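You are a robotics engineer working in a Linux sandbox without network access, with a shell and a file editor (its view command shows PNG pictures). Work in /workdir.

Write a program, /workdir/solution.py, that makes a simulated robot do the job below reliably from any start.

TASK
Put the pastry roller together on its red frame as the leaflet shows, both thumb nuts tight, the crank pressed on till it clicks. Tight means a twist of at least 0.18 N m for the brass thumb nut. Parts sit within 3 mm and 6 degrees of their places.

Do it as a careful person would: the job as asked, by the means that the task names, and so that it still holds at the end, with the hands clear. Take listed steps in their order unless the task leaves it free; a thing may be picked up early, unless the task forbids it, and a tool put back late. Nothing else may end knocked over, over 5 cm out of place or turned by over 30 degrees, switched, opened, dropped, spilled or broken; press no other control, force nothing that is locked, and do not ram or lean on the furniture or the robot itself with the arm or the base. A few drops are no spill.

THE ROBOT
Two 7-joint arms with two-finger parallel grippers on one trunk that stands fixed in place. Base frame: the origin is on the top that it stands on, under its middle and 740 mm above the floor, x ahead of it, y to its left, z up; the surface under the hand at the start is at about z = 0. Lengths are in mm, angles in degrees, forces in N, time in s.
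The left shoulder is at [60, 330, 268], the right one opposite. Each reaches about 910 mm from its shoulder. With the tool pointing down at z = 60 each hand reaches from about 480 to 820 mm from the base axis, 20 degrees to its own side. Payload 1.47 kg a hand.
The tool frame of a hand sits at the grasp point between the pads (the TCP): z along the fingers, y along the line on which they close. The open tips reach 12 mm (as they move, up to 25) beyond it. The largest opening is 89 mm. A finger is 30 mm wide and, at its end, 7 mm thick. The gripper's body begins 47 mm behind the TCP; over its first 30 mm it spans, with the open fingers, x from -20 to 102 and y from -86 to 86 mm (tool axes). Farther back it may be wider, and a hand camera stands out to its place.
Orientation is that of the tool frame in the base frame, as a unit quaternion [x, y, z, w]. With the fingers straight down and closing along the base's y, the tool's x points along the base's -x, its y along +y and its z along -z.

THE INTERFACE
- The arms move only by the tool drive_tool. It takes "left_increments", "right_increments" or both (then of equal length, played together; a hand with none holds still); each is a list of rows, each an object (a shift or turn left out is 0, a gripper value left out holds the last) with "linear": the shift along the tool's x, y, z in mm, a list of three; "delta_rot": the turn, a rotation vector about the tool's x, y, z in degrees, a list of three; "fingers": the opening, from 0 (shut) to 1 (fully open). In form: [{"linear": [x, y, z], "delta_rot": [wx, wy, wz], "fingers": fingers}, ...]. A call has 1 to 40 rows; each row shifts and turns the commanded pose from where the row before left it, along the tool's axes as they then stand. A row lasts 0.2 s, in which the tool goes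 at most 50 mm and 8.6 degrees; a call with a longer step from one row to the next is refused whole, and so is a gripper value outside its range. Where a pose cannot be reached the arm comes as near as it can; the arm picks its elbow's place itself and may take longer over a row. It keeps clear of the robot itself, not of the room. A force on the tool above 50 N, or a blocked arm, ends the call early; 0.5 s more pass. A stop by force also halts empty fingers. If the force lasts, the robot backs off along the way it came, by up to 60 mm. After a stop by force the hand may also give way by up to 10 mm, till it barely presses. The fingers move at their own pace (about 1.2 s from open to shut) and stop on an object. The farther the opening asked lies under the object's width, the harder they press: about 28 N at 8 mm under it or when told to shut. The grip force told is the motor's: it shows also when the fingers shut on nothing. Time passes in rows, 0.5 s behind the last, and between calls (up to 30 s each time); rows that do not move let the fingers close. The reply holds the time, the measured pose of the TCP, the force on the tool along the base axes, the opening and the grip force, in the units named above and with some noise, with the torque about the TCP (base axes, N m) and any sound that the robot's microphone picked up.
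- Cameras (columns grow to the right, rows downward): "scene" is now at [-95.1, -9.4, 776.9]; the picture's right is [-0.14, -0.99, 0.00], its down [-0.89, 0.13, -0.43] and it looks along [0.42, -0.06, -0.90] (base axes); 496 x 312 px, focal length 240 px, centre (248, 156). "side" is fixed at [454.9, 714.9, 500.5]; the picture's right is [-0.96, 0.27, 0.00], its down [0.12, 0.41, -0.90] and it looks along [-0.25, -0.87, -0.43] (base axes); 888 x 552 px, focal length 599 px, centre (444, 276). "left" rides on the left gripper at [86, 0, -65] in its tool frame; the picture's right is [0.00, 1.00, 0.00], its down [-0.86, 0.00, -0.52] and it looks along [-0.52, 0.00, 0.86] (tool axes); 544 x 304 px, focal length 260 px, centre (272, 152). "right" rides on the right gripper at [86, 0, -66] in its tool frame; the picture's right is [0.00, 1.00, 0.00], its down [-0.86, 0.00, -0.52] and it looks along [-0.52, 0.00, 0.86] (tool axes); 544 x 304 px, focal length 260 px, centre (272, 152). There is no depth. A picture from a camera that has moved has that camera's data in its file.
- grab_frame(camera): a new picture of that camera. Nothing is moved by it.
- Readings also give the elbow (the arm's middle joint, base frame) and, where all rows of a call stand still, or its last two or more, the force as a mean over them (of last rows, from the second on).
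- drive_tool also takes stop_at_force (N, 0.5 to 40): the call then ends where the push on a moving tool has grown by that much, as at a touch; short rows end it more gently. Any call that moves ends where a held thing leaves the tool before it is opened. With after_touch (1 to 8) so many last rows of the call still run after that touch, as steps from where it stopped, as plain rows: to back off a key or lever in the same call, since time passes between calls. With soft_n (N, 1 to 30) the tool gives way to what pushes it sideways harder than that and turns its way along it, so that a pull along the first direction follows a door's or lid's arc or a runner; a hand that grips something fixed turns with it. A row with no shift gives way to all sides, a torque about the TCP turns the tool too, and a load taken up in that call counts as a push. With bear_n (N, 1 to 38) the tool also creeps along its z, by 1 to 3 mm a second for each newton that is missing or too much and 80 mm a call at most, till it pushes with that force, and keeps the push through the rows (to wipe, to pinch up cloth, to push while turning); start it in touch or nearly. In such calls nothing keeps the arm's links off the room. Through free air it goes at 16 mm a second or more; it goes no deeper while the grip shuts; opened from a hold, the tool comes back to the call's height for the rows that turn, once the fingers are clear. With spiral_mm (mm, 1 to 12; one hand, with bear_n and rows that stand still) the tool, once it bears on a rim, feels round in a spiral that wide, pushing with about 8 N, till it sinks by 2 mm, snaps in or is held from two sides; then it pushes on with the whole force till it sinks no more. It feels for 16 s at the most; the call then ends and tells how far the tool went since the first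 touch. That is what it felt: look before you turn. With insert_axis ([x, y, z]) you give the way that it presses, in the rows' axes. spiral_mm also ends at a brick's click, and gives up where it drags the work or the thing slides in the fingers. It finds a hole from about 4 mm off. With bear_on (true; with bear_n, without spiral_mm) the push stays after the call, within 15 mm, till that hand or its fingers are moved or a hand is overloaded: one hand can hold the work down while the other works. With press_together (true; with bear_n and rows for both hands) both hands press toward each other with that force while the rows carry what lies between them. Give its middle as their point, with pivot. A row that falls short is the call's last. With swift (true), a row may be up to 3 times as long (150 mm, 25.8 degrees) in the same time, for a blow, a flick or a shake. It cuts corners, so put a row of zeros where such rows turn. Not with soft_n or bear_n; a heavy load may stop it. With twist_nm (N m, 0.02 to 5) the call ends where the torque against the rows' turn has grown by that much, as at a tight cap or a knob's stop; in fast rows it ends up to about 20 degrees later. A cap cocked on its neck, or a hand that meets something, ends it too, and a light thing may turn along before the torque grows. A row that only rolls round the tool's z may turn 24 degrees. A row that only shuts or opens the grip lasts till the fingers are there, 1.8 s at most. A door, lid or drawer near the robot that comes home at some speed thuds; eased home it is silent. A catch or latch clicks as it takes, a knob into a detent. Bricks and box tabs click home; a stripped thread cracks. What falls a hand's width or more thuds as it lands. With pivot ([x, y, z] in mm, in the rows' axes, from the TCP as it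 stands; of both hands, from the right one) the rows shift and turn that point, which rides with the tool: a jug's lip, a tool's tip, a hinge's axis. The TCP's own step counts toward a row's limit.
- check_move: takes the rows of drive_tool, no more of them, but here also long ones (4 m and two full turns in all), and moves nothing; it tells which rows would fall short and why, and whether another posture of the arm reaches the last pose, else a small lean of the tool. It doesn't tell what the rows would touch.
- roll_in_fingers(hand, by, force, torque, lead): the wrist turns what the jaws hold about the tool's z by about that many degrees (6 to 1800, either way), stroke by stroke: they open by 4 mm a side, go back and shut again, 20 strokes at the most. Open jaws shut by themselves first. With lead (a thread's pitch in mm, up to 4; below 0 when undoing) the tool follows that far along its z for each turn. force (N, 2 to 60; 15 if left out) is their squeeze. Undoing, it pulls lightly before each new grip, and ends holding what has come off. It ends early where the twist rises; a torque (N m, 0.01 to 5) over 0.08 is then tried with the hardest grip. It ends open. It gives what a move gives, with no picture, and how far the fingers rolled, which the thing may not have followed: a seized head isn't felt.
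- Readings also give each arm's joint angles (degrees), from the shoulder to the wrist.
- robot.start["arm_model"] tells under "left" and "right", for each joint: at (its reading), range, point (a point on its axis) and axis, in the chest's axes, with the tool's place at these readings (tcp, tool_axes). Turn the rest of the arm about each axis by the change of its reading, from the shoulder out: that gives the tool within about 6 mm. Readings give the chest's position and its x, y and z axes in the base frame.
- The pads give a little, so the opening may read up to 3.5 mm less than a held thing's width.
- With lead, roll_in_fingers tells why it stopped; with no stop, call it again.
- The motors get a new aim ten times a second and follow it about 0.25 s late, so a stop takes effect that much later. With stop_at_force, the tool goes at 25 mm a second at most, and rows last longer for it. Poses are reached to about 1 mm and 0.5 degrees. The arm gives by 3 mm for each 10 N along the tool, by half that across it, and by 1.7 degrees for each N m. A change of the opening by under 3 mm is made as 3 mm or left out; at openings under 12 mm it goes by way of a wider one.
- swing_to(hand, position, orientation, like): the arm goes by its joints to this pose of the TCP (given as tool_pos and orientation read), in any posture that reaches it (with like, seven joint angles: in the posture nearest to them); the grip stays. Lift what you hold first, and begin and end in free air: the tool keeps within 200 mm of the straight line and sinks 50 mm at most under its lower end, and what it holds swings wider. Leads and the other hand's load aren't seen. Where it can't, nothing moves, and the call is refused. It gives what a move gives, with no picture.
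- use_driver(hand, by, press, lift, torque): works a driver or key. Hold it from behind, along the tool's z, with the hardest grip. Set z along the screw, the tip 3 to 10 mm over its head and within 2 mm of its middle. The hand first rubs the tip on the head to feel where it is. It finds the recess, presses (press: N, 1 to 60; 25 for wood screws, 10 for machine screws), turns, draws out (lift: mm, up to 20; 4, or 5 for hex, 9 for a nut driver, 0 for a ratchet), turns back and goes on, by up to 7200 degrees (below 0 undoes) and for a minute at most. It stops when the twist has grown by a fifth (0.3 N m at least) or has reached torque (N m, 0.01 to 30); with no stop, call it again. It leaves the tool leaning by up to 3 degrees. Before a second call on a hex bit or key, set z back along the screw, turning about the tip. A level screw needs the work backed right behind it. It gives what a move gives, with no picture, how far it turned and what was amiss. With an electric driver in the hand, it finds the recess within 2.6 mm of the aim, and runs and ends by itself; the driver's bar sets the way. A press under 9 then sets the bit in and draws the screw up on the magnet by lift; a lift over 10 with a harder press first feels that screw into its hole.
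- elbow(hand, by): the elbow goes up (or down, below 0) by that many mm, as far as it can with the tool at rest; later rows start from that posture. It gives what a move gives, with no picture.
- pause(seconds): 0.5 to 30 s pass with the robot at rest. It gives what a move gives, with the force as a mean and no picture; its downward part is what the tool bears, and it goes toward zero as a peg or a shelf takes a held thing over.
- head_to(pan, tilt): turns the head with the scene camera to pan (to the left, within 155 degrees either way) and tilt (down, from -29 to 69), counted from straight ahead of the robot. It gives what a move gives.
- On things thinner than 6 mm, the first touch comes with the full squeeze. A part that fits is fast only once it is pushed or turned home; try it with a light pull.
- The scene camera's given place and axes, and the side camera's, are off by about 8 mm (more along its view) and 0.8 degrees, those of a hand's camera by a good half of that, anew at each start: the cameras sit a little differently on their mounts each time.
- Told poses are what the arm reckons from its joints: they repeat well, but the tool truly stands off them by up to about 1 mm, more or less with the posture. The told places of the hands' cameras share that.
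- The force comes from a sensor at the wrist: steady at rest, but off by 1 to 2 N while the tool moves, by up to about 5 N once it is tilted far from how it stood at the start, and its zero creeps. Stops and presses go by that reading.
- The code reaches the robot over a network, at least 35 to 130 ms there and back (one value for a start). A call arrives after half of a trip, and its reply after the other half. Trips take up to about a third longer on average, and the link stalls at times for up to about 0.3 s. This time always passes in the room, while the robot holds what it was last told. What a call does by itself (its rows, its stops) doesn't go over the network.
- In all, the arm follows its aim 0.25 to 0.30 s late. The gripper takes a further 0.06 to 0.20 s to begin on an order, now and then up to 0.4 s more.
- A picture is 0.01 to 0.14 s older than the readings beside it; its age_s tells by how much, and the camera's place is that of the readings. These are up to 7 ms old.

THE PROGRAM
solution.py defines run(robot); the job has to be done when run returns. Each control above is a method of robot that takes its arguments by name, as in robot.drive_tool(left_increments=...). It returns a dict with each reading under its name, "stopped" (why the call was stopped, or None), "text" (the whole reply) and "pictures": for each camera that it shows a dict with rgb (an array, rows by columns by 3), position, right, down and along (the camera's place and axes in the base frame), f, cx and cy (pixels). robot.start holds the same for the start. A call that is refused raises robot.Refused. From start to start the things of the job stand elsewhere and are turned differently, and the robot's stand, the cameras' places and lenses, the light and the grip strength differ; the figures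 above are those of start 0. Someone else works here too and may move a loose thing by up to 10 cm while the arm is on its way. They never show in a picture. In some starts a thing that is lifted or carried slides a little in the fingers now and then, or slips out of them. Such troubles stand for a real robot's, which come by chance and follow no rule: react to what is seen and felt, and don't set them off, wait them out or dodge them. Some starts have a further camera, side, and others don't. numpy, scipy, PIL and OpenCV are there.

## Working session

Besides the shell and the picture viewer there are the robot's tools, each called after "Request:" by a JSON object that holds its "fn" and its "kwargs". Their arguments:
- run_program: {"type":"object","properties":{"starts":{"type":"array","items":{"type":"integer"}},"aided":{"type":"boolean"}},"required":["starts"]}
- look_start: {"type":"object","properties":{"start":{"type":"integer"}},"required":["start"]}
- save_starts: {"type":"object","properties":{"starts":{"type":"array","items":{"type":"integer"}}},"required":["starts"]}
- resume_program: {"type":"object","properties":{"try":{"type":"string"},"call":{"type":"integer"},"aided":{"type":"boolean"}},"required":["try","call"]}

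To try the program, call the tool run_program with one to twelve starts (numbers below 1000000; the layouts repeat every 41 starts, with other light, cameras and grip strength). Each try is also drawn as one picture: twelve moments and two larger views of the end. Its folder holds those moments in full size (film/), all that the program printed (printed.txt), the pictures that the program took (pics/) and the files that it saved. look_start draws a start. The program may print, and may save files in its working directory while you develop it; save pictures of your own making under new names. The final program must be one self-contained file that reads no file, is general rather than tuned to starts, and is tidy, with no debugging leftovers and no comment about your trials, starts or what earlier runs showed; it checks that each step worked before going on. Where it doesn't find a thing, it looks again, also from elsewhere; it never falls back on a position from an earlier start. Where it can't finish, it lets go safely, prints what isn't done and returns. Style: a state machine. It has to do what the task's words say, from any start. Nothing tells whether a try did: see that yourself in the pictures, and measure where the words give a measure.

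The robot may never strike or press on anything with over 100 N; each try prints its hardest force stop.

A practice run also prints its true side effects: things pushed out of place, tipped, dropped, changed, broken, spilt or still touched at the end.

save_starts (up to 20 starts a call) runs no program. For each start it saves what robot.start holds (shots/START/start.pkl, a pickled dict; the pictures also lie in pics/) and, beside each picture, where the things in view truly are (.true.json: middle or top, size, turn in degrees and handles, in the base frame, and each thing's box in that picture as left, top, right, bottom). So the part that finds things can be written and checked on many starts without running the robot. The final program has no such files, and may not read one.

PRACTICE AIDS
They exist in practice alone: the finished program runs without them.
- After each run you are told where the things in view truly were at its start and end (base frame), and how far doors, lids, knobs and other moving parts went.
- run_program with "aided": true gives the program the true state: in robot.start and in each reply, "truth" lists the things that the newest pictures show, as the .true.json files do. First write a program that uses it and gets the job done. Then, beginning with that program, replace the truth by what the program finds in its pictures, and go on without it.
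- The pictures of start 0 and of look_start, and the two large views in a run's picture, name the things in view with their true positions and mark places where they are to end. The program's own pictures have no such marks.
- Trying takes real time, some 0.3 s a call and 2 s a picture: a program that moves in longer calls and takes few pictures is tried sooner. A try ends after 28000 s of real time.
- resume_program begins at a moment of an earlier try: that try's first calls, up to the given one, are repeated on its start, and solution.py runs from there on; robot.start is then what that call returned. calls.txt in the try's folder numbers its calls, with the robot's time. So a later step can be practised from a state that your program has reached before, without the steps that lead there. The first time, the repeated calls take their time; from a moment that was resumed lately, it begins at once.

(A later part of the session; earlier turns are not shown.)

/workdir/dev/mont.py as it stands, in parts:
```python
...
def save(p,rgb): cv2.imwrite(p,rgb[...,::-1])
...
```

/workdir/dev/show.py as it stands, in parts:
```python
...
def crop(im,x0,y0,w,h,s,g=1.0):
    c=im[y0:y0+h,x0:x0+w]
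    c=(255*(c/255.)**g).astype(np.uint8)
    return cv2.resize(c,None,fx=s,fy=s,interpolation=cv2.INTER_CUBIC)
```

```bash
cd /workdir; cat src/70_plan.py src/50_arm.py
```

```text
# ---------------------------------------------------------------- grips and steps

DETOUR, FUTILE, HOPELESS = 11.0, 20.0, 50.0
LEAD_IN = shift(z=-105)
LEANS = (0, 15, -15, 30, -30, 38, -38, 45, -45, 50, -50, 55, -55, 60, -60)


class Grip:
    """How a hand holds a thing: the tool's pose in the thing's axes, and the thing's width there."""

    def __init__(self, tips, width, flaw=0.0):
        self.tool, self.width, self.flaw = tips @ shift(z=-tip_reach(width)), width, flaw


def from_above(spot, yaw, width, flaw=0.0):
    return Grip(flat(*spot, yaw) @ FINGERS_DOWN, width, flaw)


def turns_left(kind, place):
    """How many quarter turns a thing is from lying so that it can be put on."""
    quarters = round(math.acos(np.clip(place[2, 2], -1, 1)) / (math.pi / 2))
    return quarters % 2 if kind is SPACER else quarters


def pinch(kind, tips):
    """The grip that comes of shutting the fingers at a pose, or None; its flaw tells how easily the thing swings."""
    points = carry(inverse(tips), kind.skin)
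    between = points[np.all(np.abs(points + 15 * Z) < (16.5, 36, 15), 1)]
    if len(between) < 20 or abs(between[:, 1].max() + between[:, 1].min()) > 1:
        return None
    width = np.ptp(between[:, 1])
    patch = between[between[:, 1] > width / 2 - 0.5, ::2]
    lever, size = norm(points[:, ::2].mean(0) - patch.mean(0)), norm(patch - patch.mean(0)).mean() + 0.1
    grip = Grip(tips, width, ((lever + 3) / size) ** 2 / 2)
    near = carry(inverse(grip.tool), kind.cloud)
    clear = hand_shape(round(width + 8)).distance(np.vstack([near, near - 4 * Z])).min() > 1
    return grip if clear and grip.flaw < 14 else None


def landings(kind, tool, width):
    """The ways to set down a thing that is held with the tool at a pose in its axes, the best first.

    Each is the quarter turns that are left then, how far it has to drop and its place when it is let go.
    """
    found, hand = [], hand_shape(round(width + 8))
    for rest, twin in itertools.product(kind.rests, kind.twins):
        drop = max(1.5 - carry(rest @ twin @ tool, hand.hull)[:, 2].min(), 0)
        if (rest @ twin @ tool)[2, 2] < -0.45 and drop < 10:
            found.append((turns_left(kind, rest), drop, shift(z=drop) @ rest @ twin))
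    return sorted(found, key=lambda landing: landing[:2])


@functools.cache
def slanting_grips(kind, up):
    """Grips, straight or aslant, for a thing that lies with a direction of its own upward.

    A grip that can't set a toppled thing down nearer to the right way up has a grave flaw.
    """
    grips, place = [], kind.grounded(pose(turn=Rotation.align_vectors([Z], [up])[0].as_matrix()))
    lines = {(*np.round(carry(place @ twin, centre), 1), *np.round(side * (place @ twin)[:3, :3] @ axis, 3))
             for (centre, axis), twin, side in itertools.product(kind.pinches, kind.twins, (-1, 1))}
    flattest = min(abs(line[5]) for line in lines)
    for line, lean in itertools.product(sorted(lines), LEANS):
        middle, closing = np.array(line[:3]), unit(np.array(line[3:]))
        if abs(closing[2]) > (flattest + 0.1 if kind is NUT else 0.6 if flattest > 0.01 else 0.1):
            continue
        across = unit(np.cross(Z, closing))
        turn, options = pose(turn=np.column_stack([across, closing, np.cross(across, closing)])) @ spin(Y * lean), []
        for aside, depth in itertools.product((0, -6, 6, -12, 12), (9, 4, -1)):
            tips = shift(*middle) @ turn @ shift(aside, 0, depth)
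            sunk = 1.5 - carry(tips, [(-15, 0, 0), (15, 0, 0)])[:, 2].min()
            grip = pinch(kind, inverse(place) @ shift(z=max(sunk, 0)) @ tips)
            for left, drop, _ in landings(kind, grip.tool, grip.width)[:1] if grip else ():
                grip.flaw += (lean / 35) ** 2 + drop / 2 + FUTILE * (left >= max(turns_left(kind, place), 1))
                options.append(grip)
        for grip in sorted(options, key=lambda option: option.flaw)[:1]:
            grips += [grip] * all(np.abs(grip.tool - other.tool).max() > 0.1 for other in grips)
    return grips


class Step:
    """One part to put on.

    Its place is in the frame's axes, and it comes there against the direction `back`.  It first
    meets the work `entry` mm short of its place and is let go `release` mm short of it.  In place
    it may look `leeway` mm short.  The rolls are the angles at which it may hang there.
    """

    def __init__(self, kind, place, grips, entry, release=0.0, leeway=3.5, back=Z, rolls=(0,), which=""):
        self.label, self.kind, self.place, self.grips = f"{which} {kind.name}".strip(), kind, place, grips
        self.entry, self.release, self.leeway, self.back, self.rolls = entry, release, leeway, back, rolls

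    def short_by(self, distance, roll=0.0):
        return shift(*self.back * distance) @ self.place @ spin(Y * roll)


def leaflet_steps():
    block = [from_above((0, 0, 18), yaw, 14) for yaw in (0, 180)]
    spacer = [from_above((0, 0, 1.8), yaw, 14) for yaw in (0, 180)]
    roller = [from_above((0, -off * side, -9), 90 * side, 36, off / 6 - 2) for side in (-1, 1) for off in (12, 24, 36)]
    bridge = [from_above((0, 0, 12), yaw, 21.2) for yaw in (90, -90)]
    nut = [from_above((0, 0, 7), yaw, 25.6) for yaw in range(0, 360, 90)]
    chute = [from_above((0, y, 5.5), yaw, 3.5) for y in (-54.25, 54.25) for yaw in (0, 180)]
    crank = [from_above((26, -15, -8), yaw, 6) for yaw in (0, 180)]
    first, spacers, second, top = DECK_Z + np.cumsum([0, BLOCK_HEIGHT, SPACER_HEIGHT, BLOCK_HEIGHT])
    axle, sides = NOTCH_Z + SHAFT_RADIUS, (("left", SIDE_Y), ("right", -SIDE_Y))
    nuts = top + BRIDGE_HEIGHT
    return [
        *(Step(BLOCK, shift(0, y, first), block, STUD_Z - first, 22, which=f"lower {side}") for side, y in sides),
        Step(DRIVE_ROLLER, shift(z=first + axle), roller, 26, leeway=5.5),
        *(Step(SPACER, shift(0, y, spacers), spacer, STUD_Z - spacers, 13, which=side) for side, y in sides),
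        *(Step(BLOCK, shift(0, y, second), block, STUD_Z - second, which=f"upper {side}") for side, y in sides),
        Step(TOP_ROLLER, shift(z=second + axle), roller, 26, leeway=5.5),
        Step(BRIDGE, shift(z=top), bridge, STUD_Z - top),
        *(Step(NUT, shift(-POST_X * np.sign(y), y, nuts), nut, STUD_Z - nuts, which=side) for side, y in sides),
        Step(CHUTE, shift(PEG_X, 0, PEG_SHOULDER_Z), chute, PEG_Z - PEG_SHOULDER_Z),
        Step(CRANK, shift(0, STUB_ROOT_Y, first + axle) @ spin(Y * 50), crank, STUB_ROOT_Y - STUB_END_Y,
             back=-Y, rolls=sorted(range(-2, 70, 6), key=lambda roll: abs(roll - 40)))]


class Pick:
    """A way to take a thing: the arm, the grip and the opening with which the fingers come.

    The twin tells how the thing's axes lie in those of its sighting.  After a direct pick the
    thing can go straight to its place.
    """

    def __init__(self, arm, thing, twin, grip, opening, cost, direct=True):
        self.arm, self.thing, self.twin, self.grip, self.opening = arm, thing, twin, grip, opening
        self.direct = direct
        self.cost = cost + max(-np.sign(arm.kinematics.shoulder[1]) * thing.spot[1] - 80, 0) / 60

    @property
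    def tool(self):
        return self.thing.place @ self.twin @ self.grip.tool

    def is_like(self, other):
        apart = self.tool - other.tool
        return self.arm is other.arm and norm(apart[:3, 3]) < 30 and np.abs(apart[:3, :3]).max() < 0.2


def cheapest_opening(obstacles, arm, tool, width):
    """The cost of coming round a thing with the fingers, the lead-in included, and their best opening."""
    wide = obstacles.cost(arm, tool, width + 18), width + 18
    cost, opening = wide if wide[0] < 1.5 else min(wide, (obstacles.cost(arm, tool, width + 9) + 1.5, width + 9))
    if cost < math.inf:
        extra = obstacles.cost(arm, tool @ LEAD_IN, opening) - cost
        if extra < math.inf:
            jump = np.abs(arm.kinematics.best(tool)[0] - arm.kinematics.best(tool @ LEAD_IN)[0]).max()
            extra = max(extra / 2, (jump - 50) / 5, 0)
        cost += min(extra, 15)
    return cost, opening


def direct_picks(room, arms, step, thing):
    """The picks after which a thing can go straight to its place."""
    obstacles = room.obstacles(thing)
    for arm, grip in itertools.product(arms, step.grips):
        twins = [twin for twin in step.kind.twins if (thing.place @ twin @ grip.tool)[2, 2] < -0.95]
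        tools = [room.frame @ step.short_by(short) @ grip.tool for short in (step.release, step.entry + 50)]
        placing = max(arm.kinematics.best(tool)[1] for tool in tools) if twins else math.inf
        placing += 8 * (1 - Obstacles.gap(hand_shape(round(grip.width)), tools[0], STANDS_CLOUD) / 30)
        for twin in twins if placing < math.inf else ():
            tool = thing.place @ twin @ grip.tool
            cost, opening = cheapest_opening(obstacles, arm, tool, grip.width)
            if cost < math.inf:
                yield Pick(arm, thing, twin, grip, opening, cost + 2 * placing + grip.flaw + 25 * (1 + tool[2, 2]))


def slanting_picks(room, arms, thing):
    """The picks that get a thing off the top, to set it down where it is handier."""
    obstacles = room.obstacles(thing)
    for arm, grip in itertools.product(arms, slanting_grips(thing.kind, tuple(np.round(thing.place[2, :3], 2)))):
        cost, opening = cheapest_opening(obstacles, arm, thing.place @ grip.tool, grip.width)
        if cost < math.inf:
            yield Pick(arm, thing, np.eye(4), grip, opening, cost + grip.flaw + DETOUR, direct=False)


def ranked_picks(room, arms, step, things, haste=0.0):
    """All picks, the best first; in haste, direct ones are preferred all the more."""
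    picks = [pick for thing in things for pick in direct_picks(room, arms, step, thing)]
    easy = [pick for pick in picks if pick.cost < DETOUR]
    yield from sorted(easy, key=lambda pick: pick.cost + (pick.arm is not arms[0]))
    picks += [pick for thing in things for pick in slanting_picks(room, arms, thing)]
    yield from sorted((pick for pick in picks if pick not in easy), key=lambda pick: pick.cost - haste * pick.direct)


class Shove(Pick):
    """A push with shut fingers, from a pose of their tips and by a level shift."""

    def __init__(self, arm, thing, tips, way, cost):
        super().__init__(arm, thing, np.eye(4), Grip(inverse(thing.place) @ tips, 0), 0, cost, direct=False)
        self.way = way


def ways_into_the_open(room, obstacles, thing):
    """For each direction the best shift that brings a thing onto free wood, with its cost."""
    shape, inland = thing.kind.shape, distances_to(~room.bare)
    least = min(obstacles.clearance(shape, thing.place), 2) - 1.5
    for yaw in range(0, 360, 15):
        options = []
        for length in range(10, 210, 10):
            way = length * spin(Z * yaw)[:3, 0]
            gap, hull = obstacles.clearance(shape, shift(*way) @ thing.place), carry(thing.place, shape.hull) + way
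            if gap < least:
                break
            if length > 30 and inland[cell_of(hull)].min() > 10 and hull[:, 0].min() > 90:
                spot = thing.spot + way
                cramped = max(180 - STANDS.distance(spot), 0) + 2 * max(spot[0] - room.frame[0, 3] - 140, 0)
                options.append((length / 25 + (30 - gap) / 2 + cramped / 6, way))
        yield from sorted(options, key=first_of)[:1]


def pushing_poses(obstacles, arm, thing, way, height):
    """Poses of a shut hand behind a thing from which it can push it along a way, with their costs.

    The hand leans no more than it has to.
    """
    points, found = carry(thing.place, thing.kind.cloud), []
    for lean, slopes in ((0, [0]), (20, range(0, 360, 90)), (33, range(0, 360, 30))):
        for slope, turn in itertools.product(slopes, range(0, 360, 90)) if not found else ():
            hinge = spin(Z * slope)[:3, :3] @ unit(np.cross(Z, thing.spot - arm.kinematics.shoulder))
            tips = shift(*thing.spot[:2], height + lean / 4) @ spin(hinge * lean) @ spin(Z * (heading_of(way) + turn))
            tool = tips @ FINGERS_DOWN @ shift(z=-tip_reach(0))
            if obstacles.cost(arm, shift(*way / 3) @ tool, 0) < 12:
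                while Obstacles.gap(hand_shape(0), tool, points) < 4:
                    tool = shift(*-4 * unit(way)) @ tool
                cost = max(obstacles.cost(arm, shift(*way * share) @ tool, 0) for share in (0, 0.35, 0.7, 1))
                found += [(cost + lean / 12 + (turn % 180 == 0), tool)] * int(cost < 12)
    return found


def shoves(room, arms, thing):
    """The ways to push a thing clear of what hems it in."""
    obstacles, points = room.obstacles(thing), carry(thing.place, thing.kind.cloud)
    heights = [height for height in points[:, 2].min() + (2, 11) if height < points[:, 2].max() - 4]
    ways = sorted(ways_into_the_open(room, obstacles, thing), key=first_of)[:12]
    for (toil, way), arm, height in itertools.product(ways, arms, heights):
        for cost, tool in pushing_poses(obstacles, arm, thing, way, height):
            yield Shove(arm, thing, tool @ shift(z=tip_reach(0)), way + 5 * unit(way),
                        toil + cost + (height > heights[0]))


def way_out(obstacles, kind, place, tool, width):
    """The level shift that takes a part on the top to where it can be lifted."""
    shifts = [length * spin(Z * yaw)[:3, 0] for length in range(0, 130, 10) for yaw in range(0, 360, 20)]
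    hand, hull = hand_shape(round(width)), carry(shift(z=50) @ place, kind.shape.hull)
    shifts = [step for step in shifts if obstacles.lets_rise(hull + step) and step @ tool[:3, 2] <= 0.3 * norm(step)]

    def badness(step):
        moves = [shift(*step * share + 7 * Z) for share in (0.5, 1)]
        gap = min(obstacles.clearance(shape, move @ at)
                  for move in moves for shape, at in ((kind.shape, place), (hand, tool)))
        return norm(step) - 8 * min(gap, 8)

    return min(shifts[:40], key=badness) if shifts and norm(shifts[0]) else np.zeros(3)


def stopovers(room, arms, step, hold, width, used):
    """Places where the first arm can set down what it holds; first those from which the step can go on.

    A spot counts for less each time that it has been used.
    """
    kind, obstacles, arm = step.kind, room.obstacles(), arms[0]
    spots, free = room.free_spots(norm(kind.shape.corners[0] - kind.shape.middle) * 0.7 + 15)
    reach = norm(spots[:, None, :2] - [one.kinematics.shoulder[:2] for one in arms])
    merit = np.minimum(free, 90) - 0.5 * np.maximum(260 - reach.min(1), 0) - 0.08 * norm(spots - arm.tool[:3, 3])
    chosen = []
    for spot in spots[np.argsort(-merit)]:
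        chosen += [spot] * (len(chosen) < 14 and all(norm(spot - other) > 50 for other in chosen))
    hanging = FINGERS_DOWN @ hold
    hanging = shift(z=-min(kind.lowest(hanging), -tip_reach(width) - 1.5)) @ hanging
    for landing in [landing[2] for landing in landings(kind, inverse(hold), width)[:2]] + [hanging]:
        centred, unhandy = shift(*-carry(landing, kind.shape.middle)[:2]) @ landing, []
        easy = DETOUR + 0.7 * FUTILE if turns_left(kind, landing) else DETOUR - 2
        for spot in chosen:
            places = [flat(*spot, yaw) @ centred for yaw in range(0, 360, 30)]
            costs = [(obstacles.cost(arm, place @ inverse(hold), width + 8), place) for place in places]
            for cost, place in sorted(costs, key=first_of)[:6:2]:
                if cost > 10 or min(obstacles.load_clearance(kind, shift(z=40) @ place),
                                    obstacles.clearance(kind.shape, place)) < 15:
                    continue
                later = ranked_picks(room, arms, step, [Thing(kind, kind.grounded(place))])
                prospect = 0 if not kind.can_rest(landing) else next((pick.cost for pick in later), math.inf)
                prospect += 9 * sum(norm(spot - other) < 45 for other in used)
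                if prospect < easy:
                    yield place
                else:
                    unhandy.append((prospect, place))
        yield from (place for _, place in sorted(unhandy, key=first_of)[:4])

# ---------------------------------------------------------------- the arms

FINGERS_DOWN = spin(Y * 180)
FULL_OPENING = 88.8
UPPER_ARM, FOREARM, WRIST = np.array([[52.5, 0, 293], [-77.5, 0, 342.5], [-76, 0, 246.8]])


def turns(axis, angles):
    """Rotation matrices about one axis, for one angle or many."""
    angles = np.radians(angles)[..., None, None]
    cross = np.cross(np.eye(3), axis)
    return np.eye(3) + np.sin(angles) * cross + (1 - np.cos(angles)) * (cross @ cross)


class Kinematics:
    """The postures of one arm, with its elbow up."""

    def __init__(self, model, chest):
        self.shoulder = np.array(model["point"][0]) + chest
        self.signs = np.where(np.arange(7) % 2, 1.0, np.sign(model["axis"][0][2]))
        self.limits = np.array(model["range"])

    def links(self, joints):
        """Where the elbow and the wrist are, and the tool's pose."""
        matrices = [turns(axis, angle) for axis, angle in zip((Z, Y, Z, Y, Z, Y, Z), joints * self.signs)]
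        upper = matrices[0] @ matrices[1] @ matrices[2]
        lower = upper @ matrices[3]
        hand = lower @ matrices[4] @ matrices[5]
        elbow = self.shoulder + upper @ UPPER_ARM
        wrist = elbow + lower @ FOREARM
        return elbow, wrist, pose(wrist + hand @ WRIST, hand @ matrices[6] @ turns(Z, 180.0))

    def tool(self, joints):
        return self.links(joints)[2]

    def postures(self, tool):
        """Joint angles that reach a pose, for a fan of angles of the last joint."""
        last = np.arange(-172.0, 173.0, 2.0)
        wrist = tool[:3, :3] @ turns(Z, -last - 180)
        reach = tool[:3, 3] - wrist @ WRIST - self.shoulder
        cosine = (norm(reach) ** 2 - UPPER_ARM @ UPPER_ARM - FOREARM @ FOREARM) / (2 * norm(UPPER_ARM) * norm(FOREARM))
        bend = np.degrees(np.arccos(np.clip(cosine, -1, 1)) + math.atan2(UPPER_ARM[0], UPPER_ARM[2])
                          - math.atan2(FOREARM[0], FOREARM[2]))
        local, reach, hinge = unit(UPPER_ARM @ turns(Y, bend) + FOREARM), unit(reach), wrist[:, :, 1]
        first = unit(reach - hinge * np.sum(reach * hinge, 1)[:, None])
        share = local[:, 2:] / np.sum(reach * first, 1)[:, None]
        valid = (np.abs(cosine) < 1) & (np.abs(share[:, 0]) < 1)
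        found = []
        for side in (-1, 1):
            forward = first * share + side * np.cross(hinge, first) * np.sqrt(np.maximum(1 - share ** 2, 0))
            across = unit(reach - forward * local[:, 2:]) * np.sign(local[:, :1])
            lower = np.stack([across, np.cross(forward, across), forward], 2)
            upper, rest = lower @ turns(Y, -bend), lower.transpose(0, 2, 1) @ wrist
            lean = np.where(upper[:, 2, 0] > 0, -1.0, 1.0)
            angles = np.degrees([np.arctan2(lean * upper[:, 1, 2], lean * upper[:, 0, 2]),
                                 lean * np.arccos(np.clip(upper[:, 2, 2], -1, 1)),
                                 np.arctan2(lean * upper[:, 2, 1], -lean * upper[:, 2, 0]), np.radians(bend),
                                 np.arctan2(-rest[:, 0, 1], rest[:, 1, 1]),
                                 np.arctan2(-rest[:, 2, 0], rest[:, 2, 2]), np.radians(last)])
            found.append((angles.T * self.signs)[valid])
        return np.concatenate(found)

    def best(self, tool):
        """The most natural posture for a pose and its strain; (None, inf) where there is none."""
        joints = self.postures(tool)
        room = np.minimum(joints - self.limits[:, 0], self.limits[:, 1] - joints)
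        swivel = np.abs(joints[:, 2] * np.sin(np.radians(joints[:, 1])))
        fit = (room.min(1) > 3) & (swivel < 20) & (np.abs(joints[:, 4]) < 110) & (joints[:, 5] > 8)
        fit &= (joints[:, 3] > 36) & (np.abs(joints[:, 0]) < 160)
        if not fit.any():
            return None, math.inf
        strain = np.sum(np.maximum(1 - room / (30, 30, 30, 25, 30, 30, 50), 0) ** 2, 1) * 4
        strain += (swivel / 12) ** 2 + (joints[:, 2] / 120) ** 2 + (joints[:, 4] / 90) ** 2
        strain += np.maximum(1 - (joints[:, 3] - 23) / 40, 0) ** 2 * 6 + np.maximum(1 - joints[:, 5] / 30, 0) ** 2 * 3
        pick = np.argmin(np.where(fit, strain, math.inf))
        return joints[pick], strain[pick]


class Trouble(Exception):
    """A step did not go as planned."""


class Arm:
    """One arm with its gripper and camera."""

    def __init__(self, robot, hand):
        self.robot, self.hand = robot, hand
        self.kinematics = Kinematics(robot.start["arm_model"][hand], np.array(robot.start["chest position"]))
        self.camera = Camera()
        self.take(robot.start)
        self.aim = self.tool

    def take(self, reply):
        """Notes the readings of a reply."""
        def reading(name):
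            return np.array(reply[f"{self.hand}_{name}"], float)

        self.tool = pose(reading("tool_pos"), Rotation.from_quat(reading("orientation")).as_matrix())
        self.force, self.torque = reading("contact_force"), reading("ft_torque")  #dev
        self.joints = reading("joint angles")
        self.opening, self.squeeze = float(reading("grip_width")), float(reading("grip_force"))
        self.stopped, self.text = reply["stopped"], reply["text"]
        self.short = f"{self.hand} hand out of reach" in self.text
        self.heard_click = any("snap" in line or "click" in line for line in self.text.splitlines() if "heard" in line)

    def holds(self, width):
        return self.opening > width - min(4, width / 2)

    def call(self, control, **arguments):
        """Runs a control that decides by itself where the tool ends."""
        self.take(getattr(self.robot, control)(hand=self.hand, **arguments))
        self.aim = self.tool

    def rows(self, way, stride, swing=8.4):
        """The rows that lead from the commanded pose through the poses of a way."""
        rows, at = [], self.aim
        for goal in way:
            step, turn = goal[:3, 3] - at[:3, 3], turn_of(inverse(at) @ goal)
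            count = max(1, math.ceil(norm(step) / stride), math.ceil(norm(turn) / swing))
            for k in range(count):
                axes = (at @ spin(turn * k / count))[:3, :3]
                rows.append({"linear": (step @ axes / count).tolist(), "delta_rot": (turn / count).tolist()})
            at = goal
        return rows

    def drive(self, *way, stride=45.0, opening=None, rest=0, **options):
        """Moves through the poses of a way; True if it got to the end."""
        rows = self.rows(way, stride) + [{} for _ in range(rest)]
        if opening is not None:
            rows[0]["fingers"] = min(opening / FULL_OPENING, 1.0)
        for first in range(0, len(rows), 40):
            self.take(self.robot.drive_tool(**{f"{self.hand}_increments": rows[first:first + 40]}, **options))
            if self.stopped or self.short:
                self.aim = self.tool
                return False
        self.aim = way[-1] if way else self.aim
        return True

    def go(self, *way, **options):
        """Moves through free air."""
        if not self.drive(*way, **options):
            raise Trouble(f"the {self.hand} arm: {self.stopped or 'a pose is out of reach'}")
        if norm(self.tool[:3, 3] - self.aim[:3, 3]) > 2.5:
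            self.aim = self.tool

    def reaches(self, *way):
        """Asks the robot whether it can follow a way."""
        rows = self.rows(way if len(way) < 30 else [way[0], *way[1:-4:2], *way[-4:]], 400.0, 90.0)
        return "fall short" not in self.robot.check_move(**{f"{self.hand}_increments": rows[:40]})["text"]

    def grip(self, opening):
        self.drive(opening=opening, rest=1)

    def step_to(self, goal, **options):
        """Moves to a pose nearby, allowing for a part of what the tool stands off its aim."""
        return self.drive(shift(*0.3 * (self.aim - self.tool)[:3, 3]) @ goal, rest=2, **options)

    def arc(self, start, goal):
        """A way between two poses that turns the joints evenly; the start lies near the tool."""
        joints, _ = self.kinematics.best(goal)
        if joints is None:
            raise Trouble(f"the {self.hand} arm has no posture for a pose")
        first, last = self.kinematics.tool(self.joints), self.kinematics.tool(joints)
        count = 1 + int(max(norm(goal[:3, 3] - start[:3, 3]) / 42, norm(turn_of(inverse(first) @ goal)) / 8,
                            abs(joints[6] - self.joints[6]) / 8))
        way = []
        for share in np.arange(1, count) / count:
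            between = self.kinematics.tool(self.joints + share * (joints - self.joints))
            between[:3, 3] += (1 - share) * (start - first)[:3, 3] + share * (goal - last)[:3, 3]
            between[0, 3] = min(between[0, 3], max(start[0, 3], goal[0, 3], 380))
            between[2, 3] = (1 - share) * start[2, 3] + share * goal[2, 3]
            way.append(between)
        return way + [goal]

    def swing(self, goal):
        """Climbs, then goes by the joints to a high pose and into its most natural posture; True if it did."""
        joints, _ = self.kinematics.best(goal)
        if not (self.drive(raised(self.aim, 300)) or self.drive(shift(x=100) @ raised(self.aim, 300))):
            return False
        try:
            self.call("swing_to", position=goal[:3, 3].tolist(), like=joints.tolist(),
                      orientation=Rotation.from_matrix(goal[:3, :3]).as_quat().tolist())
        except self.robot.Refused:
            return False
        return not self.stopped

    def raise_elbow(self):
        if abs(self.joints[2] * math.sin(math.radians(self.joints[1]))) > 14:
            self.call("elbow", by=200)

    def look(self):
        picture = self.robot.grab_frame(camera=self.hand)["pictures"][self.hand]
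        return View(picture, self.camera, self.tool, self.opening)
```

```bash
cd /workdir; ls runs/043_start141 runs/043_start141/film; ls runs/043_start141/pics | head -120 | tr '\n' ' '; sed -n 112,175p runs/043_start141/calls.txt; grep -h -A1 -E "^ *end |centred" runs/04[12]_start*/out.txt | grep -E "end |centred" | cut -c1-120 | head -150
```

```text
runs/043_start141:
calls.txt
film
film.png
pics
printed.txt
solution.py

runs/043_start141/film:
00_0s.png
01_24s.png
02_50s.png
03_98s.png
04_124s.png
05_157s.png
06_210s.png
07_260s.png
08_324s.png
09_400s.png
10_493s.png
11_590s.png
000_left.json 000_left.png 000_right.json 000_right.png 000_scene.json 000_scene.png 000_side.json 000_side.png 006_left.json 006_left.png 008_right.json 008_right.png 011_right.json 011_right.png 013_right.json 013_right.png 015_left.json 015_left.png 018_left.json 018_left.png 025_left.json 025_left.png 030_left.json 030_left.png 034_left.json 034_left.png 042_right.json 042_right.png 047_right.json 047_right.png 052_right.json 052_right.png 056_right.json 056_right.png 059_right.json 059_right.png 065_right.json 065_right.png 068_right.json 068_right.png 072_right.json 072_right.png 074_right.json 074_right.png 086_right.json 086_right.png 091_right.json 091_right.png 093_right.json 093_right.png 099_right.json 099_right.png 102_right.json 102_right.png 106_right.json 106_right.png 108_right.json 108_right.png 120_right.json 120_right.png 124_right.json 124_right.png 126_right.json 126_right.png 131_right.json 131_right.png 135_right.json 135_right.png 139_right.json 139_right.png 142_right.json 142_right.png 158_right.json 158_right.png 168_left.json 168_left.png 170_left.json 170_left.png 175_left.json 175_left.png 179_left.json 179_left.png 183_left.json 183_left.png 185_left.json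 185_left.png 197_left.json 197_left.png 201_left.json 201_left.png 203_left.json 203_left.png 209_left.json 209_left.png 212_left.json 212_left.png 215_left.json 215_left.png 217_left.json 217_left.png 228_left.json 228_left.png 235_left.json 235_left.png 239_left.json 239_left.png 244_left.json 244_left.png 249_left.json 249_left.png 250_left.json 250_left.png 254_left.json 254_left.png 258_left.json 258_left.png 264_left.json 264_left.png 268_left.json 268_left.png 112 177.5 s drive_tool
113 177.6 s grab_frame
114 178.3 s check_move
115 181.3 s drive_tool
116 184.4 s drive_tool
117 184.5 s grab_frame
118 187.4 s drive_tool
119 187.5 s grab_frame
120 189.1 s drive_tool
121 190.5 s drive_tool
122 194.2 s drive_tool
123 195.8 s drive_tool
124 197.0 s drive_tool
125 199.2 s drive_tool
126 200.5 s drive_tool
127 202.1 s drive_tool
128 203.3 s drive_tool
129 204.8 s drive_tool
130 205.8 s drive_tool
131 206.7 s drive_tool
132 208.3 s drive_tool
133 209.5 s drive_tool
134 209.6 s grab_frame
135 210.0 s check_move
136 212.6 s drive_tool
137 215.9 s drive_tool
138 216.0 s check_move
139 219.2 s drive_tool
140 221.8 s drive_tool
141 223.0 s elbow
142 223.1 s grab_frame
143 224.6 s drive_tool
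144 224.6 s grab_frame
145 227.1 s drive_tool
146 228.8 s drive_tool
147 230.6 s drive_tool
148 231.6 s drive_tool
149 231.7 s grab_frame
150 232.8 s drive_tool
151 234.2 s drive_tool
152 234.3 s grab_frame
153 234.6 s check_move
154 236.8 s drive_tool
155 239.2 s drive_tool
156 239.3 s grab_frame
157 241.8 s drive_tool
158 241.9 s grab_frame
159 243.5 s drive_tool
160 245.0 s drive_tool
161 246.6 s drive_tool
162 247.8 s drive_tool
163 256.4 s drive_tool
164 258.0 s drive_tool
165 258.8 s drive_tool
166 260.5 s drive_tool
167 261.5 s drive_tool
168 261.7 s grab_frame
169 262.1 s check_move
170 264.9 s drive_tool
171 266.1 s elbow
172 266.2 s grab_frame
173 267.7 s drive_tool
174 267.8 s grab_frame
175 270.3 s drive_tool
  [161] centred [ 1.26  0.07 79.74]
  [384] centred [  1.4    0.05 119.27]
  [162] centred [-1.11 -0.18 79.62]
  [404] centred [  1.    -0.48 118.64]
  [138] centred [ 0.45  0.14 80.26]
  [370] centred [  1.19  -0.35 118.67]
  [134] centred [ 0.43 -0.23 79.32]
  [309] centred [  1.02   0.33 118.65]
  [131] centred [-0.42  0.16 79.64]
  [314] centred [  1.23  -0.17 118.56]
  [138] centred [ 0.66  0.17 79.29]
  [323] centred [  0.91   0.64 119.23]
  [138] centred [-0.47  0.01 79.95]
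  [367] centred [  0.69   0.96 119.44]
  [132] centred [ 1.26  0.52 79.83]
  [293] centred [  1.57   0.73 119.04]
  [133] centred [-0.45 -0.43 79.34]
  [333] centred [  0.32   1.17 118.65]
  [143] centred [ 0.33  0.12 79.38]
  [404] centred [ -0.22   0.06 118.73]
  [168] centred [ 0.91  0.07 79.32]
  [360] centred [ -0.54   0.27 119.05]
  [147] centred [ 0.35 -0.48 79.86]
  [355] centred [  0.81  -0.15 118.89]
  [134] centred [-1.51  0.32 79.33]
  [348] centred [  0.25   0.21 118.76]
  [154] centred [ 0.96  0.7  79.63]
  [415] centred [  0.64  -0.7  118.8 ]
  [141] centred [ 0.14  0.21 80.08]
  [337] centred [  0.3    0.01 118.59]
  [135] centred [-0.94 -0.44 79.81]
  [385] centred [ -0.09   0.34 118.67]
  [130] centred [ 0.57 -0.05 79.64]
  [290] centred [ -0.71  -0.22 118.92]
  [139] centred [ 1.    0.26 79.57]
  [350] centred [  1.1    0.55 118.44]
  [140] centred [-0.29  0.06 79.79]
  [388] centred [  1.08   0.95 118.76]
  [138] centred [ 0.91 -0.04 79.62]
  [344] centred [  0.72  -0.52 118.55]
  [139] centred [-0.07 -0.08 79.63]
  [407] centred [ -0.6   -0.26 118.89]
  [165] centred [ 0.86  1.2  79.66]
  [397] centred [  0.01  -0.08 118.98]
  [161] centred [-0.23 -0.09 80.  ]
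  [385] centred [  0.74  -0.   120.28]
  [139] centred [ 1.1  -0.1  81.35]
  [300] centred [  1.26  -0.25 118.57]
```

```bash
cd /workdir; cat runs/043_start141/printed.txt | head -30; python3 - <<'E'
from PIL import Image, ImageDraw
import glob
names=['106_right','108_right','120_right','124_right','139_right','142_right','158_right','183_left','185_left','197_left','201_left','203_left']
W,H=544,304
im=Image.new('RGB',(W*3,H*4))
for i,n in enumerate(names):
    p=Image.open(f'runs/043_start141/pics/{n}.png').convert('RGB')
    ImageDraw.Draw(p).text((4,4),n,fill=(255,255,0))
    im.paste(p,((i%3)*W,(i//3)*H))
im.save('/tmp/m.png')
E
```

```text
right spacer: it has stuck on its way
right spacer: it has stuck on its way
right spacer: it has stuck on its way
right spacer: it has stuck on its way
right spacer: it has stuck on its way
right spacer: it has stuck on its way
right spacer: it has stuck on its way
right spacer: it has stuck on its way
right spacer: it has stuck on its way
right spacer: it has stuck on its way
right spacer: it has stuck on its way
right spacer: it has stuck on its way
Not done: right spacer
Not done: upper left bearing block
Not done: upper right bearing block
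Not done: white roller
Not done: bridge
Not done: left thumb nut
Not done: right thumb nut
Not done: chute
Not done: crank
```

View /tmp/m.png

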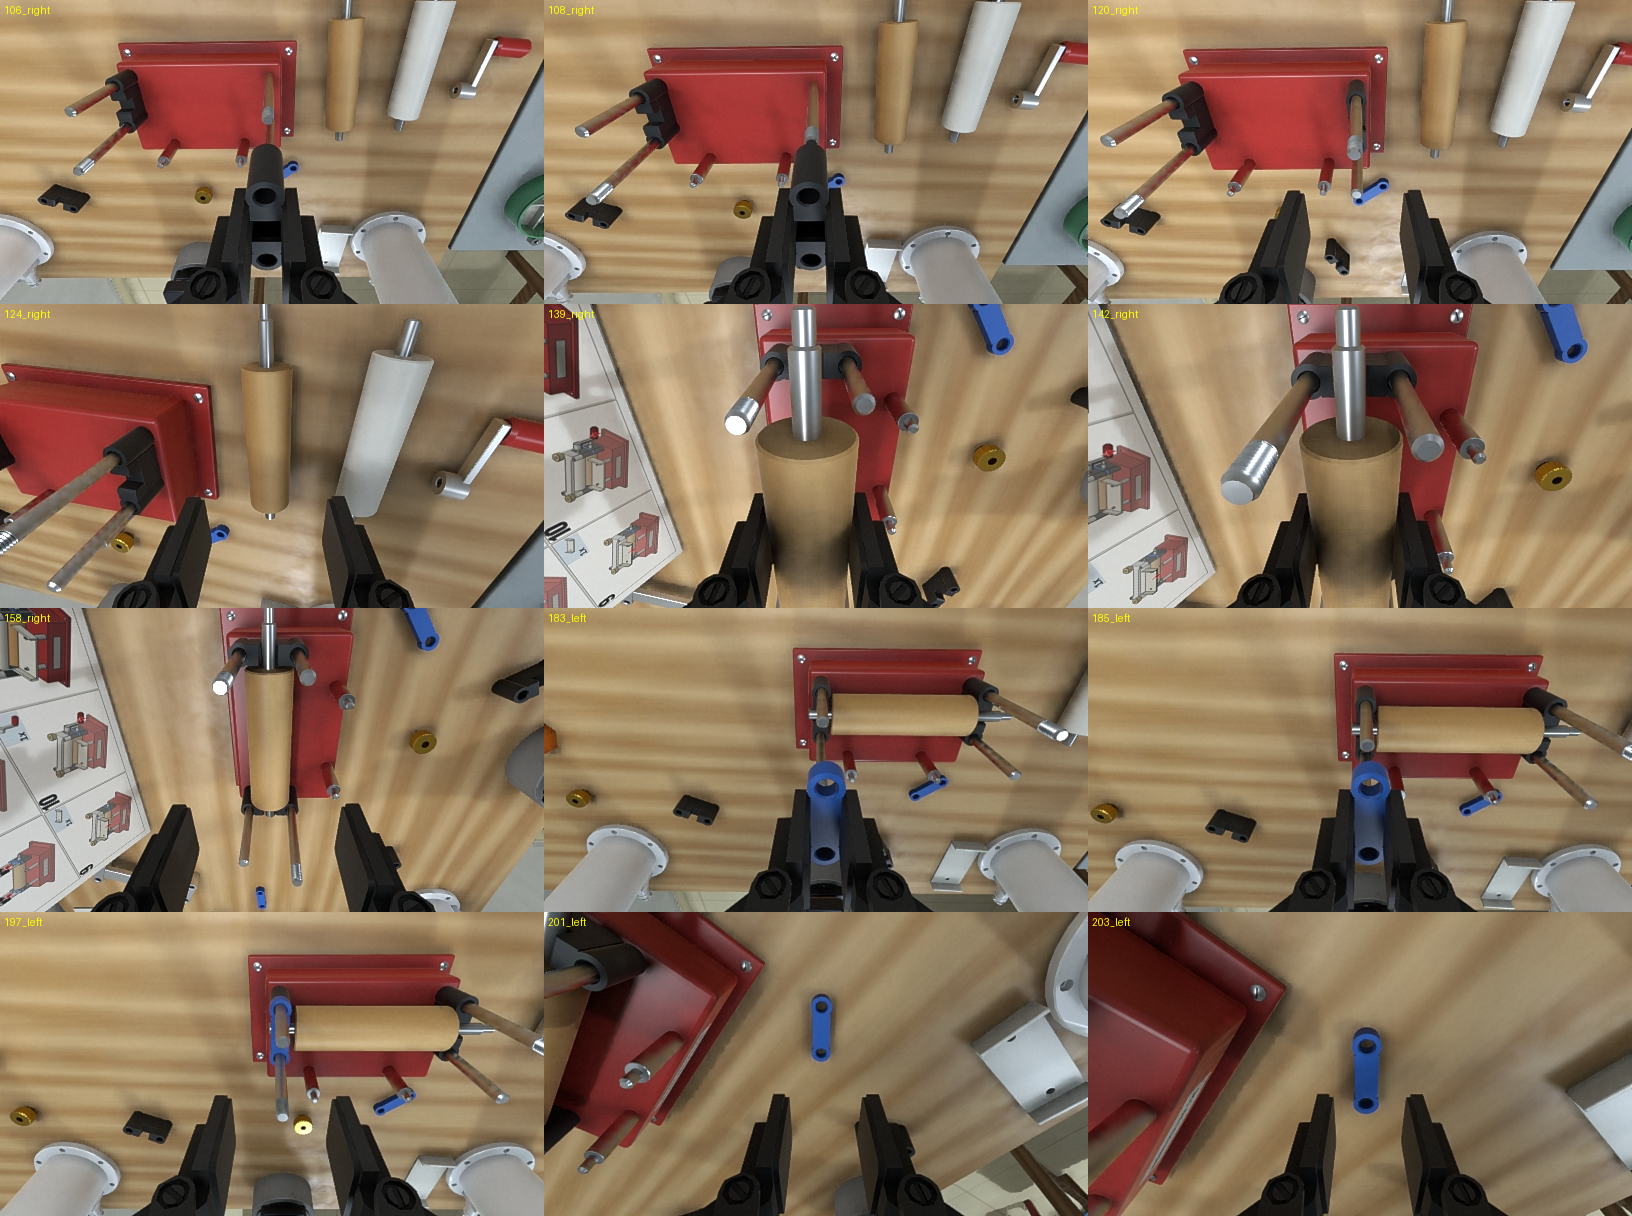

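```bash
cd /workdir; python3 - <<'E'
from PIL import Image, ImageDraw
L=[('183_left',(230,50,480,170)),('185_left',(235,60,485,180)),('197_left',(240,60,490,180)),('215_left',None),('217_left',None),('228_left',None)]
im=Image.new('RGB',(1000*2,480*3))
for i,(n,b) in enumerate(L):
    p=Image.open(f'runs/043_start141/pics/{n}.png').convert('RGB')
    b=b or (60,60,310,180)
    p=p.crop(b).resize((1000,480),Image.LANCZOS)
    ImageDraw.Draw(p).text((4,4),n,fill=(255,255,0))
    im.paste(p,((i%2)*1000,(i//2)*480))
im.save('/tmp/m.png')
E
cat runs/043_start141/pics/185_left.json; cat dev/lab.py; cat src/40_vision.py
```

```text
{"position": [427.3, 9.9, 267.8], "right": [0.0099, -1.0, 0.0011], "down": [-0.857, -0.0079, 0.5152], "along": [-0.5151, -0.006, -0.8571], "f": 259.6, "cx": 272.0, "cy": 152.0, "age_s": 0.1}import sys,time; sys.path.insert(0,'/workdir/dev')
from show import *
import build
exec(compile(build.source('89')+open('/workdir/dev/logwrap.py').read(),'SRC','exec'))
np.set_printoptions(precision=2,suppress=True,linewidth=170)
def views_of(run,cams=None):
    cams=cams or {'left':Camera(),'right':Camera()}; out=[]
    for n,h,p,rd in load(run):
        tool=pose(rd[h+'_tool_pos'],Rotation.from_quat(rd[h+'_orientation']).as_matrix())
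        v=View(p,cams[h],tool,rd[h+'_grip_width']); v.n=n; v.hand=h; out.append(v)
    return out,cams
def classmap(v):
    im=np.zeros(v.size+(3,),np.uint8)+np.uint8((255,0,255))
    for k,c in dict(wood=(150,110,70),red=(255,0,0),blue=(0,0,255),dark=(0,0,0),pale=(230,230,230),gold=(255,255,0)).items(): im[v.colours[k]]=c
    f=v.fingers(1)&~v.fingers(-1); im[f]=(0,255,0)
    return im
def overlay(fit,size=420,pad=14):
    ims=[]
    for e in fit.edges:
        if len(e.pixels)<5: continue
        lo=np.maximum(e.pixels.min(0)-pad,0).astype(int); hi=(e.pixels.max(0)+pad).astype(int); sc=size/max(hi-lo)
        im=cv2.resize(e.view.rgb[lo[1]:hi[1],lo[0]:hi[0]],None,fx=sc,fy=sc,interpolation=cv2.INTER_CUBIC)
        for p,o,d,c in zip(e.pixels,e.outline,e.offsets,e.contrast):
            good=abs(d)<0.9 and c>0.3
            cv2.circle(im,tuple(np.round(((p-lo+.5)*sc-.5)*16).astype(int)),18,((0,255,0) if o else (0,255,255)) if good else (255,0,255),-1,cv2.LINE_AA,4)
        ims.append(im)
    return ims


# ---------------------------------------------------------------- pictures

CAMERA_IN_TOOL = pose((86.3, 0, -66), np.array([[0, 1, 0], [-0.8566, 0, -0.516], [-0.516, 0, 0.8566]]).T)
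HEADING_STEP = 15


class Camera:
    """What is learnt about a hand camera: how it truly sits, and how the wooden top looks in it."""

    slack = np.array([3.0, 3.0, 6.0, 0.6, 0.6, 0.6])

    def __init__(self):
        self.error = np.zeros(6)
        self.calibrated = False
        self.wood = None


def grown(mask, pixels):
    size = 2 * abs(pixels) + 1
    change = cv2.dilate if pixels > 0 else cv2.erode
    return change(mask.astype(np.uint8), cv2.getStructuringElement(cv2.MORPH_ELLIPSE, (size, size))) > 0


def sample(image, pixels):
    pixels = pixels.astype(np.float32)
    return cv2.remap(image, pixels[..., 0], pixels[..., 1], cv2.INTER_LINEAR, borderMode=cv2.BORDER_REPLICATE)


class View:
    """One picture of a hand camera; its error is how far the hand truly stood off its told pose."""

    slack = np.array([0.5, 0.5, 0.5, 0.1, 0.1, 0.1])

    def __init__(self, picture, camera, tool, opening):
        self.focal, self.centre = picture["f"], np.array([picture["cx"], picture["cy"]]) - 0.5
        self.rgb = np.asarray(picture["rgb"])
        self.size = self.rgb.shape[:2]
        self.camera, self.tool, self.opening = camera, tool, opening
        self.error, self.load = np.zeros(6), []

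    @property
    def eye(self):
        return self.tool @ CAMERA_IN_TOOL @ nudge(self.camera.error + self.error)

    def project(self, points):
        local = carry(inverse(self.eye), points)
        return local[..., :2] / np.maximum(local[..., 2:], 12.0) * self.focal + self.centre

    def ground(self, pixels, height):
        """Where the rays of pixels meet a level plane."""
        eye = self.eye
        rays = (np.asarray(pixels, float) - self.centre) / self.focal @ eye[:3, :2].T + eye[:3, 2]
        return eye[:3, 3] + rays * (height - eye[2, 3]) / np.minimum(rays[..., 2:], -0.05)

    def within(self, pixels, rim=2):
        return np.all((pixels >= rim) & (pixels <= np.array(self.size[::-1]) - 1 - rim), -1)

    def paint(self, shape, place):
        """The mask of the pixels that a shape covers."""
        mask = np.zeros(self.size, np.uint8)
        corners = np.round(np.clip(self.project(carry(place, shape.hull)), -9000, 9000) * 8).astype(np.int32)
        for outline in np.split(corners, shape.splits):
            cv2.fillConvexPoly(mask, cv2.convexHull(outline), 1, shift=3)
        return mask > 0

    def roots(self):
        return np.sqrt(self.rgb.astype(np.float32) + 6)

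    def tones(self):
        """Lightness, warmth and greenness of every pixel, counted from those of the wood."""
        red, green, blue = np.log(cv2.GaussianBlur(self.rgb.astype(np.float32), (0, 0), 0.7) + 8).transpose(2, 0, 1)
        tones = np.stack([(red + green) / 2, red - blue, green - (red + blue) / 2], 2)
        some = tones[::4, ::4]
        if self.camera.wood is None:
            ahead = self.ground(np.mgrid[:self.size[0]:4, :self.size[1]:4][::-1].transpose(1, 2, 0), 0)[..., 0]
            self.camera.wood = np.median(some[(ahead > 100) & (ahead < 430) & (some[..., 1] > 0.15)], 0)
        wooden = np.all(np.abs(some - self.camera.wood) < (0.8, 0.17, 0.06), 2)
        return tones - (np.median(some[wooden], 0) if wooden.mean() > 0.04 else self.camera.wood).astype(np.float32)

    def colours(self):
        """Masks of the pixels of each colour."""
        light, warm, green = self.tones.transpose(2, 0, 1)
        red, blue = (green < -0.22) & (warm > -0.25), warm < -0.92
        dark = ((light < -0.3) & (warm < -0.2) & (light + 2 * warm < -1.05) | (light + warm < -0.95)) & ~blue & ~red
        pale = (warm < -0.27) & (light > -0.75) & ~blue & ~red
        gold = (green > 0.11) & (warm > -0.3) | (light > 0.36) & (green > 0.0) & (warm < -0.12)
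        wood = ~(red | blue | dark | pale | gold) & (warm < 0.45)
        glare = ((light > 0.36) | (self.rgb[..., :2].min(2) > 240)) & grown(gold, 10)
        return {"red": red, "blue": blue, "dark": dark, "pale": pale, "gold": gold | glare, "wood": wood}

    def edge_distances(self):
        """For each heading on the table, how many pixels it is to the nearest edge that runs that way."""
        smooth = cv2.GaussianBlur(self.roots, (0, 0), 0.9)
        vivid = 2 * smooth - smooth.mean(2, keepdims=True)
        slopes = np.stack([cv2.Sobel(vivid, cv2.CV_32F, *order) for order in ((1, 0), (0, 1))], 3)
        slopes = np.take_along_axis(slopes, norm(slopes).argmax(2)[..., None, None], 2)[:, :, 0]
        across, down = (100 * slopes).astype(np.int16).transpose(2, 0, 1).copy()
        rows, columns = np.nonzero(cv2.Canny(across, down, 130, 230, L2gradient=True))
        pixels, tangents = np.column_stack([columns, rows]), unit(slopes[rows, columns, ::-1] * (-1, 1))
        headings = heading_of(self.ground(pixels + tangents, 0) - self.ground(pixels, 0))
        distances = []
        for heading in range(0, 180, HEADING_STEP):
            elsewhere = np.ones(self.size, np.uint8)
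            elsewhere[rows, columns] = np.abs((headings - heading + 90) % 180 - 90) > 20
            distances.append(cv2.distanceTransform(elsewhere, cv2.DIST_L2, 3))
        return np.array(distances)

    def fingers(self, margin):
        """The mask of the hand's own fingers, with a margin in pixels."""
        return grown(self.paint(Shape(finger_solids(self.opening)), self.tool), margin)

    def seek_edges(self, pixels, normals, reach, colour=None):
        """How far along its normal the nearest strong edge lies from each pixel, and its contrast.

        With a colour, only the borders of that colour count as edges.
        """
        image = self.roots if colour is None else np.dstack([self.colours[colour].astype(np.float32) * 2] * 3)
        steps = np.arange(-reach - 1, reach + 1.01, 0.5)
        line, aside = pixels[:, None] + steps[:, None] * normals[:, None], normals[:, None, ::-1] * (-1, 1)
        profile = sum(sample(image, line + side * aside) for side in (-1, 0, 1)) / 3
        change, steps = profile[:, 2:] - profile[:, :-2], steps[1:-1]
        grey = change.mean(2, keepdims=True)
        contrast = np.sqrt(grey[..., 0] ** 2 + 4 * np.mean((change - grey) ** 2, 2)).astype(float)
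        peaks = (contrast[:, 1:-1] >= contrast[:, 2:]) & (contrast[:, 1:-1] > contrast[:, :-2])
        merit = peaks * contrast[:, 1:-1] * np.exp(-0.5 * (steps[1:-1] / (0.6 * reach)) ** 2)
        rows, best = np.arange(len(pixels)), merit.argmax(1) + 1
        before, peak, after = (contrast[rows, best + k] for k in (-1, 0, 1))
        fine = np.clip(0.25 * (before - after) / np.minimum(before - 2 * peak + after, -1e-6), -0.5, 0.5)
        return steps[best] + fine, np.where(merit.max(1) > 0, peak, 0.0)


# ---------------------------------------------------------------- fitting shapes to pictures

class Edges:
    """The edges of a shape that show in a view, and the edges of the picture that lie next to them."""

    def __init__(self, shape, place, view, blocked, others, reach, colour):
        eye = view.eye
        distance = norm(carry(place, shape.middle) - eye[:3, 3])
        step = 2.0 ** np.clip(round(math.log2(3.0 * distance / view.focal)), 0, 2)
        points, tangents, out, shows = shape.edges(carry(inverse(place), eye[:3, 3]), step)
        points, tangents, self.outline = carry(place, points), tangents @ place[:3, :3].T, norm(out) > 0
        pixels = view.project(points)
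        self.expected = np.sum(shows & self.outline)
        shows &= (self.outline | (colour is None)) & view.within(pixels, 3) & (carry(inverse(eye), points)[:, 2] > 30)
        shows[shows] = ~blocked[tuple(np.round(pixels[shows]).astype(int).T[::-1])]
        for other, at in [*others, *view.load]:
            shows[shows] = ~other.hides(carry(inverse(at), points[shows]), carry(inverse(at), eye[:3, 3]))
        self.points, self.pixels, self.outline = points[shows], pixels[shows], self.outline[shows]
        self.normals = unit(view.project(self.points + 0.1 * tangents[shows]) - self.pixels)[:, ::-1] * (-1, 1)
        self.local = carry(inverse(eye), self.points)
        rate = view.focal / self.local[:, 2:]
        depthward = -np.sum(self.normals * self.local[:, :2], 1, keepdims=True) / self.local[:, 2:]
        self.slope = rate * np.hstack([self.normals, depthward])
        self.offsets, self.contrast = (view.seek_edges(self.pixels, self.normals, reach, colour) if shows.any()
                                       else np.zeros((2, 0)))
        self.view = view

    def slopes(self, pivot, unsure):
        """How the edges move as the shape is nudged about a pivot, and with the errors of cameras and views."""
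        slope = self.slope @ (inverse(pivot) @ self.view.eye)[:3, :3].T
        by_pose = np.hstack([slope, np.radians(np.cross(carry(inverse(pivot), self.points), slope))])
        by_eye = -np.hstack([self.slope, np.radians(np.cross(self.local, self.slope))])
        return np.hstack([by_pose] + [by_eye * (one in (self.view, self.view.camera)) for one in unsure])


class Fit:
    """Moves a shape till its edges lie on those of the pictures.

    The slack tells how far it may be shifted along and turned about the pivot's axes.  The
    others are shapes that may hide it.  The errors of the unsure cameras and views are fitted too.
    """

    def __init__(self, shape, guess, views, slack, pivot=None, others=(), reaches=(4, 2.5, 1.5, 1.5), unsure=(),
                 margin=2, colour=None):
        pivot = shift(*carry(guess, shape.middle)) if pivot is None else pivot
        slack = np.concatenate([np.maximum(slack, 1e-4)] + [one.slack for one in unsure])
        state = np.concatenate([np.zeros(6)] + [one.error for one in unsure])
        masks = [view.fingers(margin if view.camera.calibrated else 14) for view in views]
        self.place = guess
        for reach in reaches:
            self.edges = [Edges(shape, self.place, view, mask, others, reach, colour)
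                          for view, mask in zip(views, masks)]
            slopes = np.vstack([edges.slopes(pivot @ shift(*state[:3]), unsure) for edges in self.edges])
            offsets, contrast, outline = (np.concatenate([getattr(edges, name) for edges in self.edges])
                                          for name in ("offsets", "contrast", "outline"))
            trust = np.clip((contrast - 0.15) / 0.6, 0, 1) * np.where(outline, 1.0, 0.5) / 0.8 ** 2
            change = np.zeros(len(state))
            for _ in range(8):
                weighted = slopes.T * (trust / (1 + ((offsets - slopes @ change) / (0.3 * reach)) ** 2))
                change = np.linalg.solve(weighted @ slopes + np.diag(slack ** -2.0),
                                         weighted @ offsets - state / slack ** 2)
            state += change
            self.place = pivot @ nudge(state[:6]) @ inverse(pivot) @ guess
            for k, one in enumerate(unsure):
                one.error = state[6 * k + 6:6 * k + 12].copy()
        met = np.clip((contrast - 0.15) / 0.3, 0, 1) * np.exp(-((offsets - slopes @ change) / 0.9) ** 4)
        self.moved = state[:6]
        self.seen = outline.sum() / max(sum(edges.expected for edges in self.edges), 1)
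        self.support = met[outline].sum() / (outline.sum() + 2)
        self.detail = met[~outline].sum() / ((~outline).sum() + 2)
```

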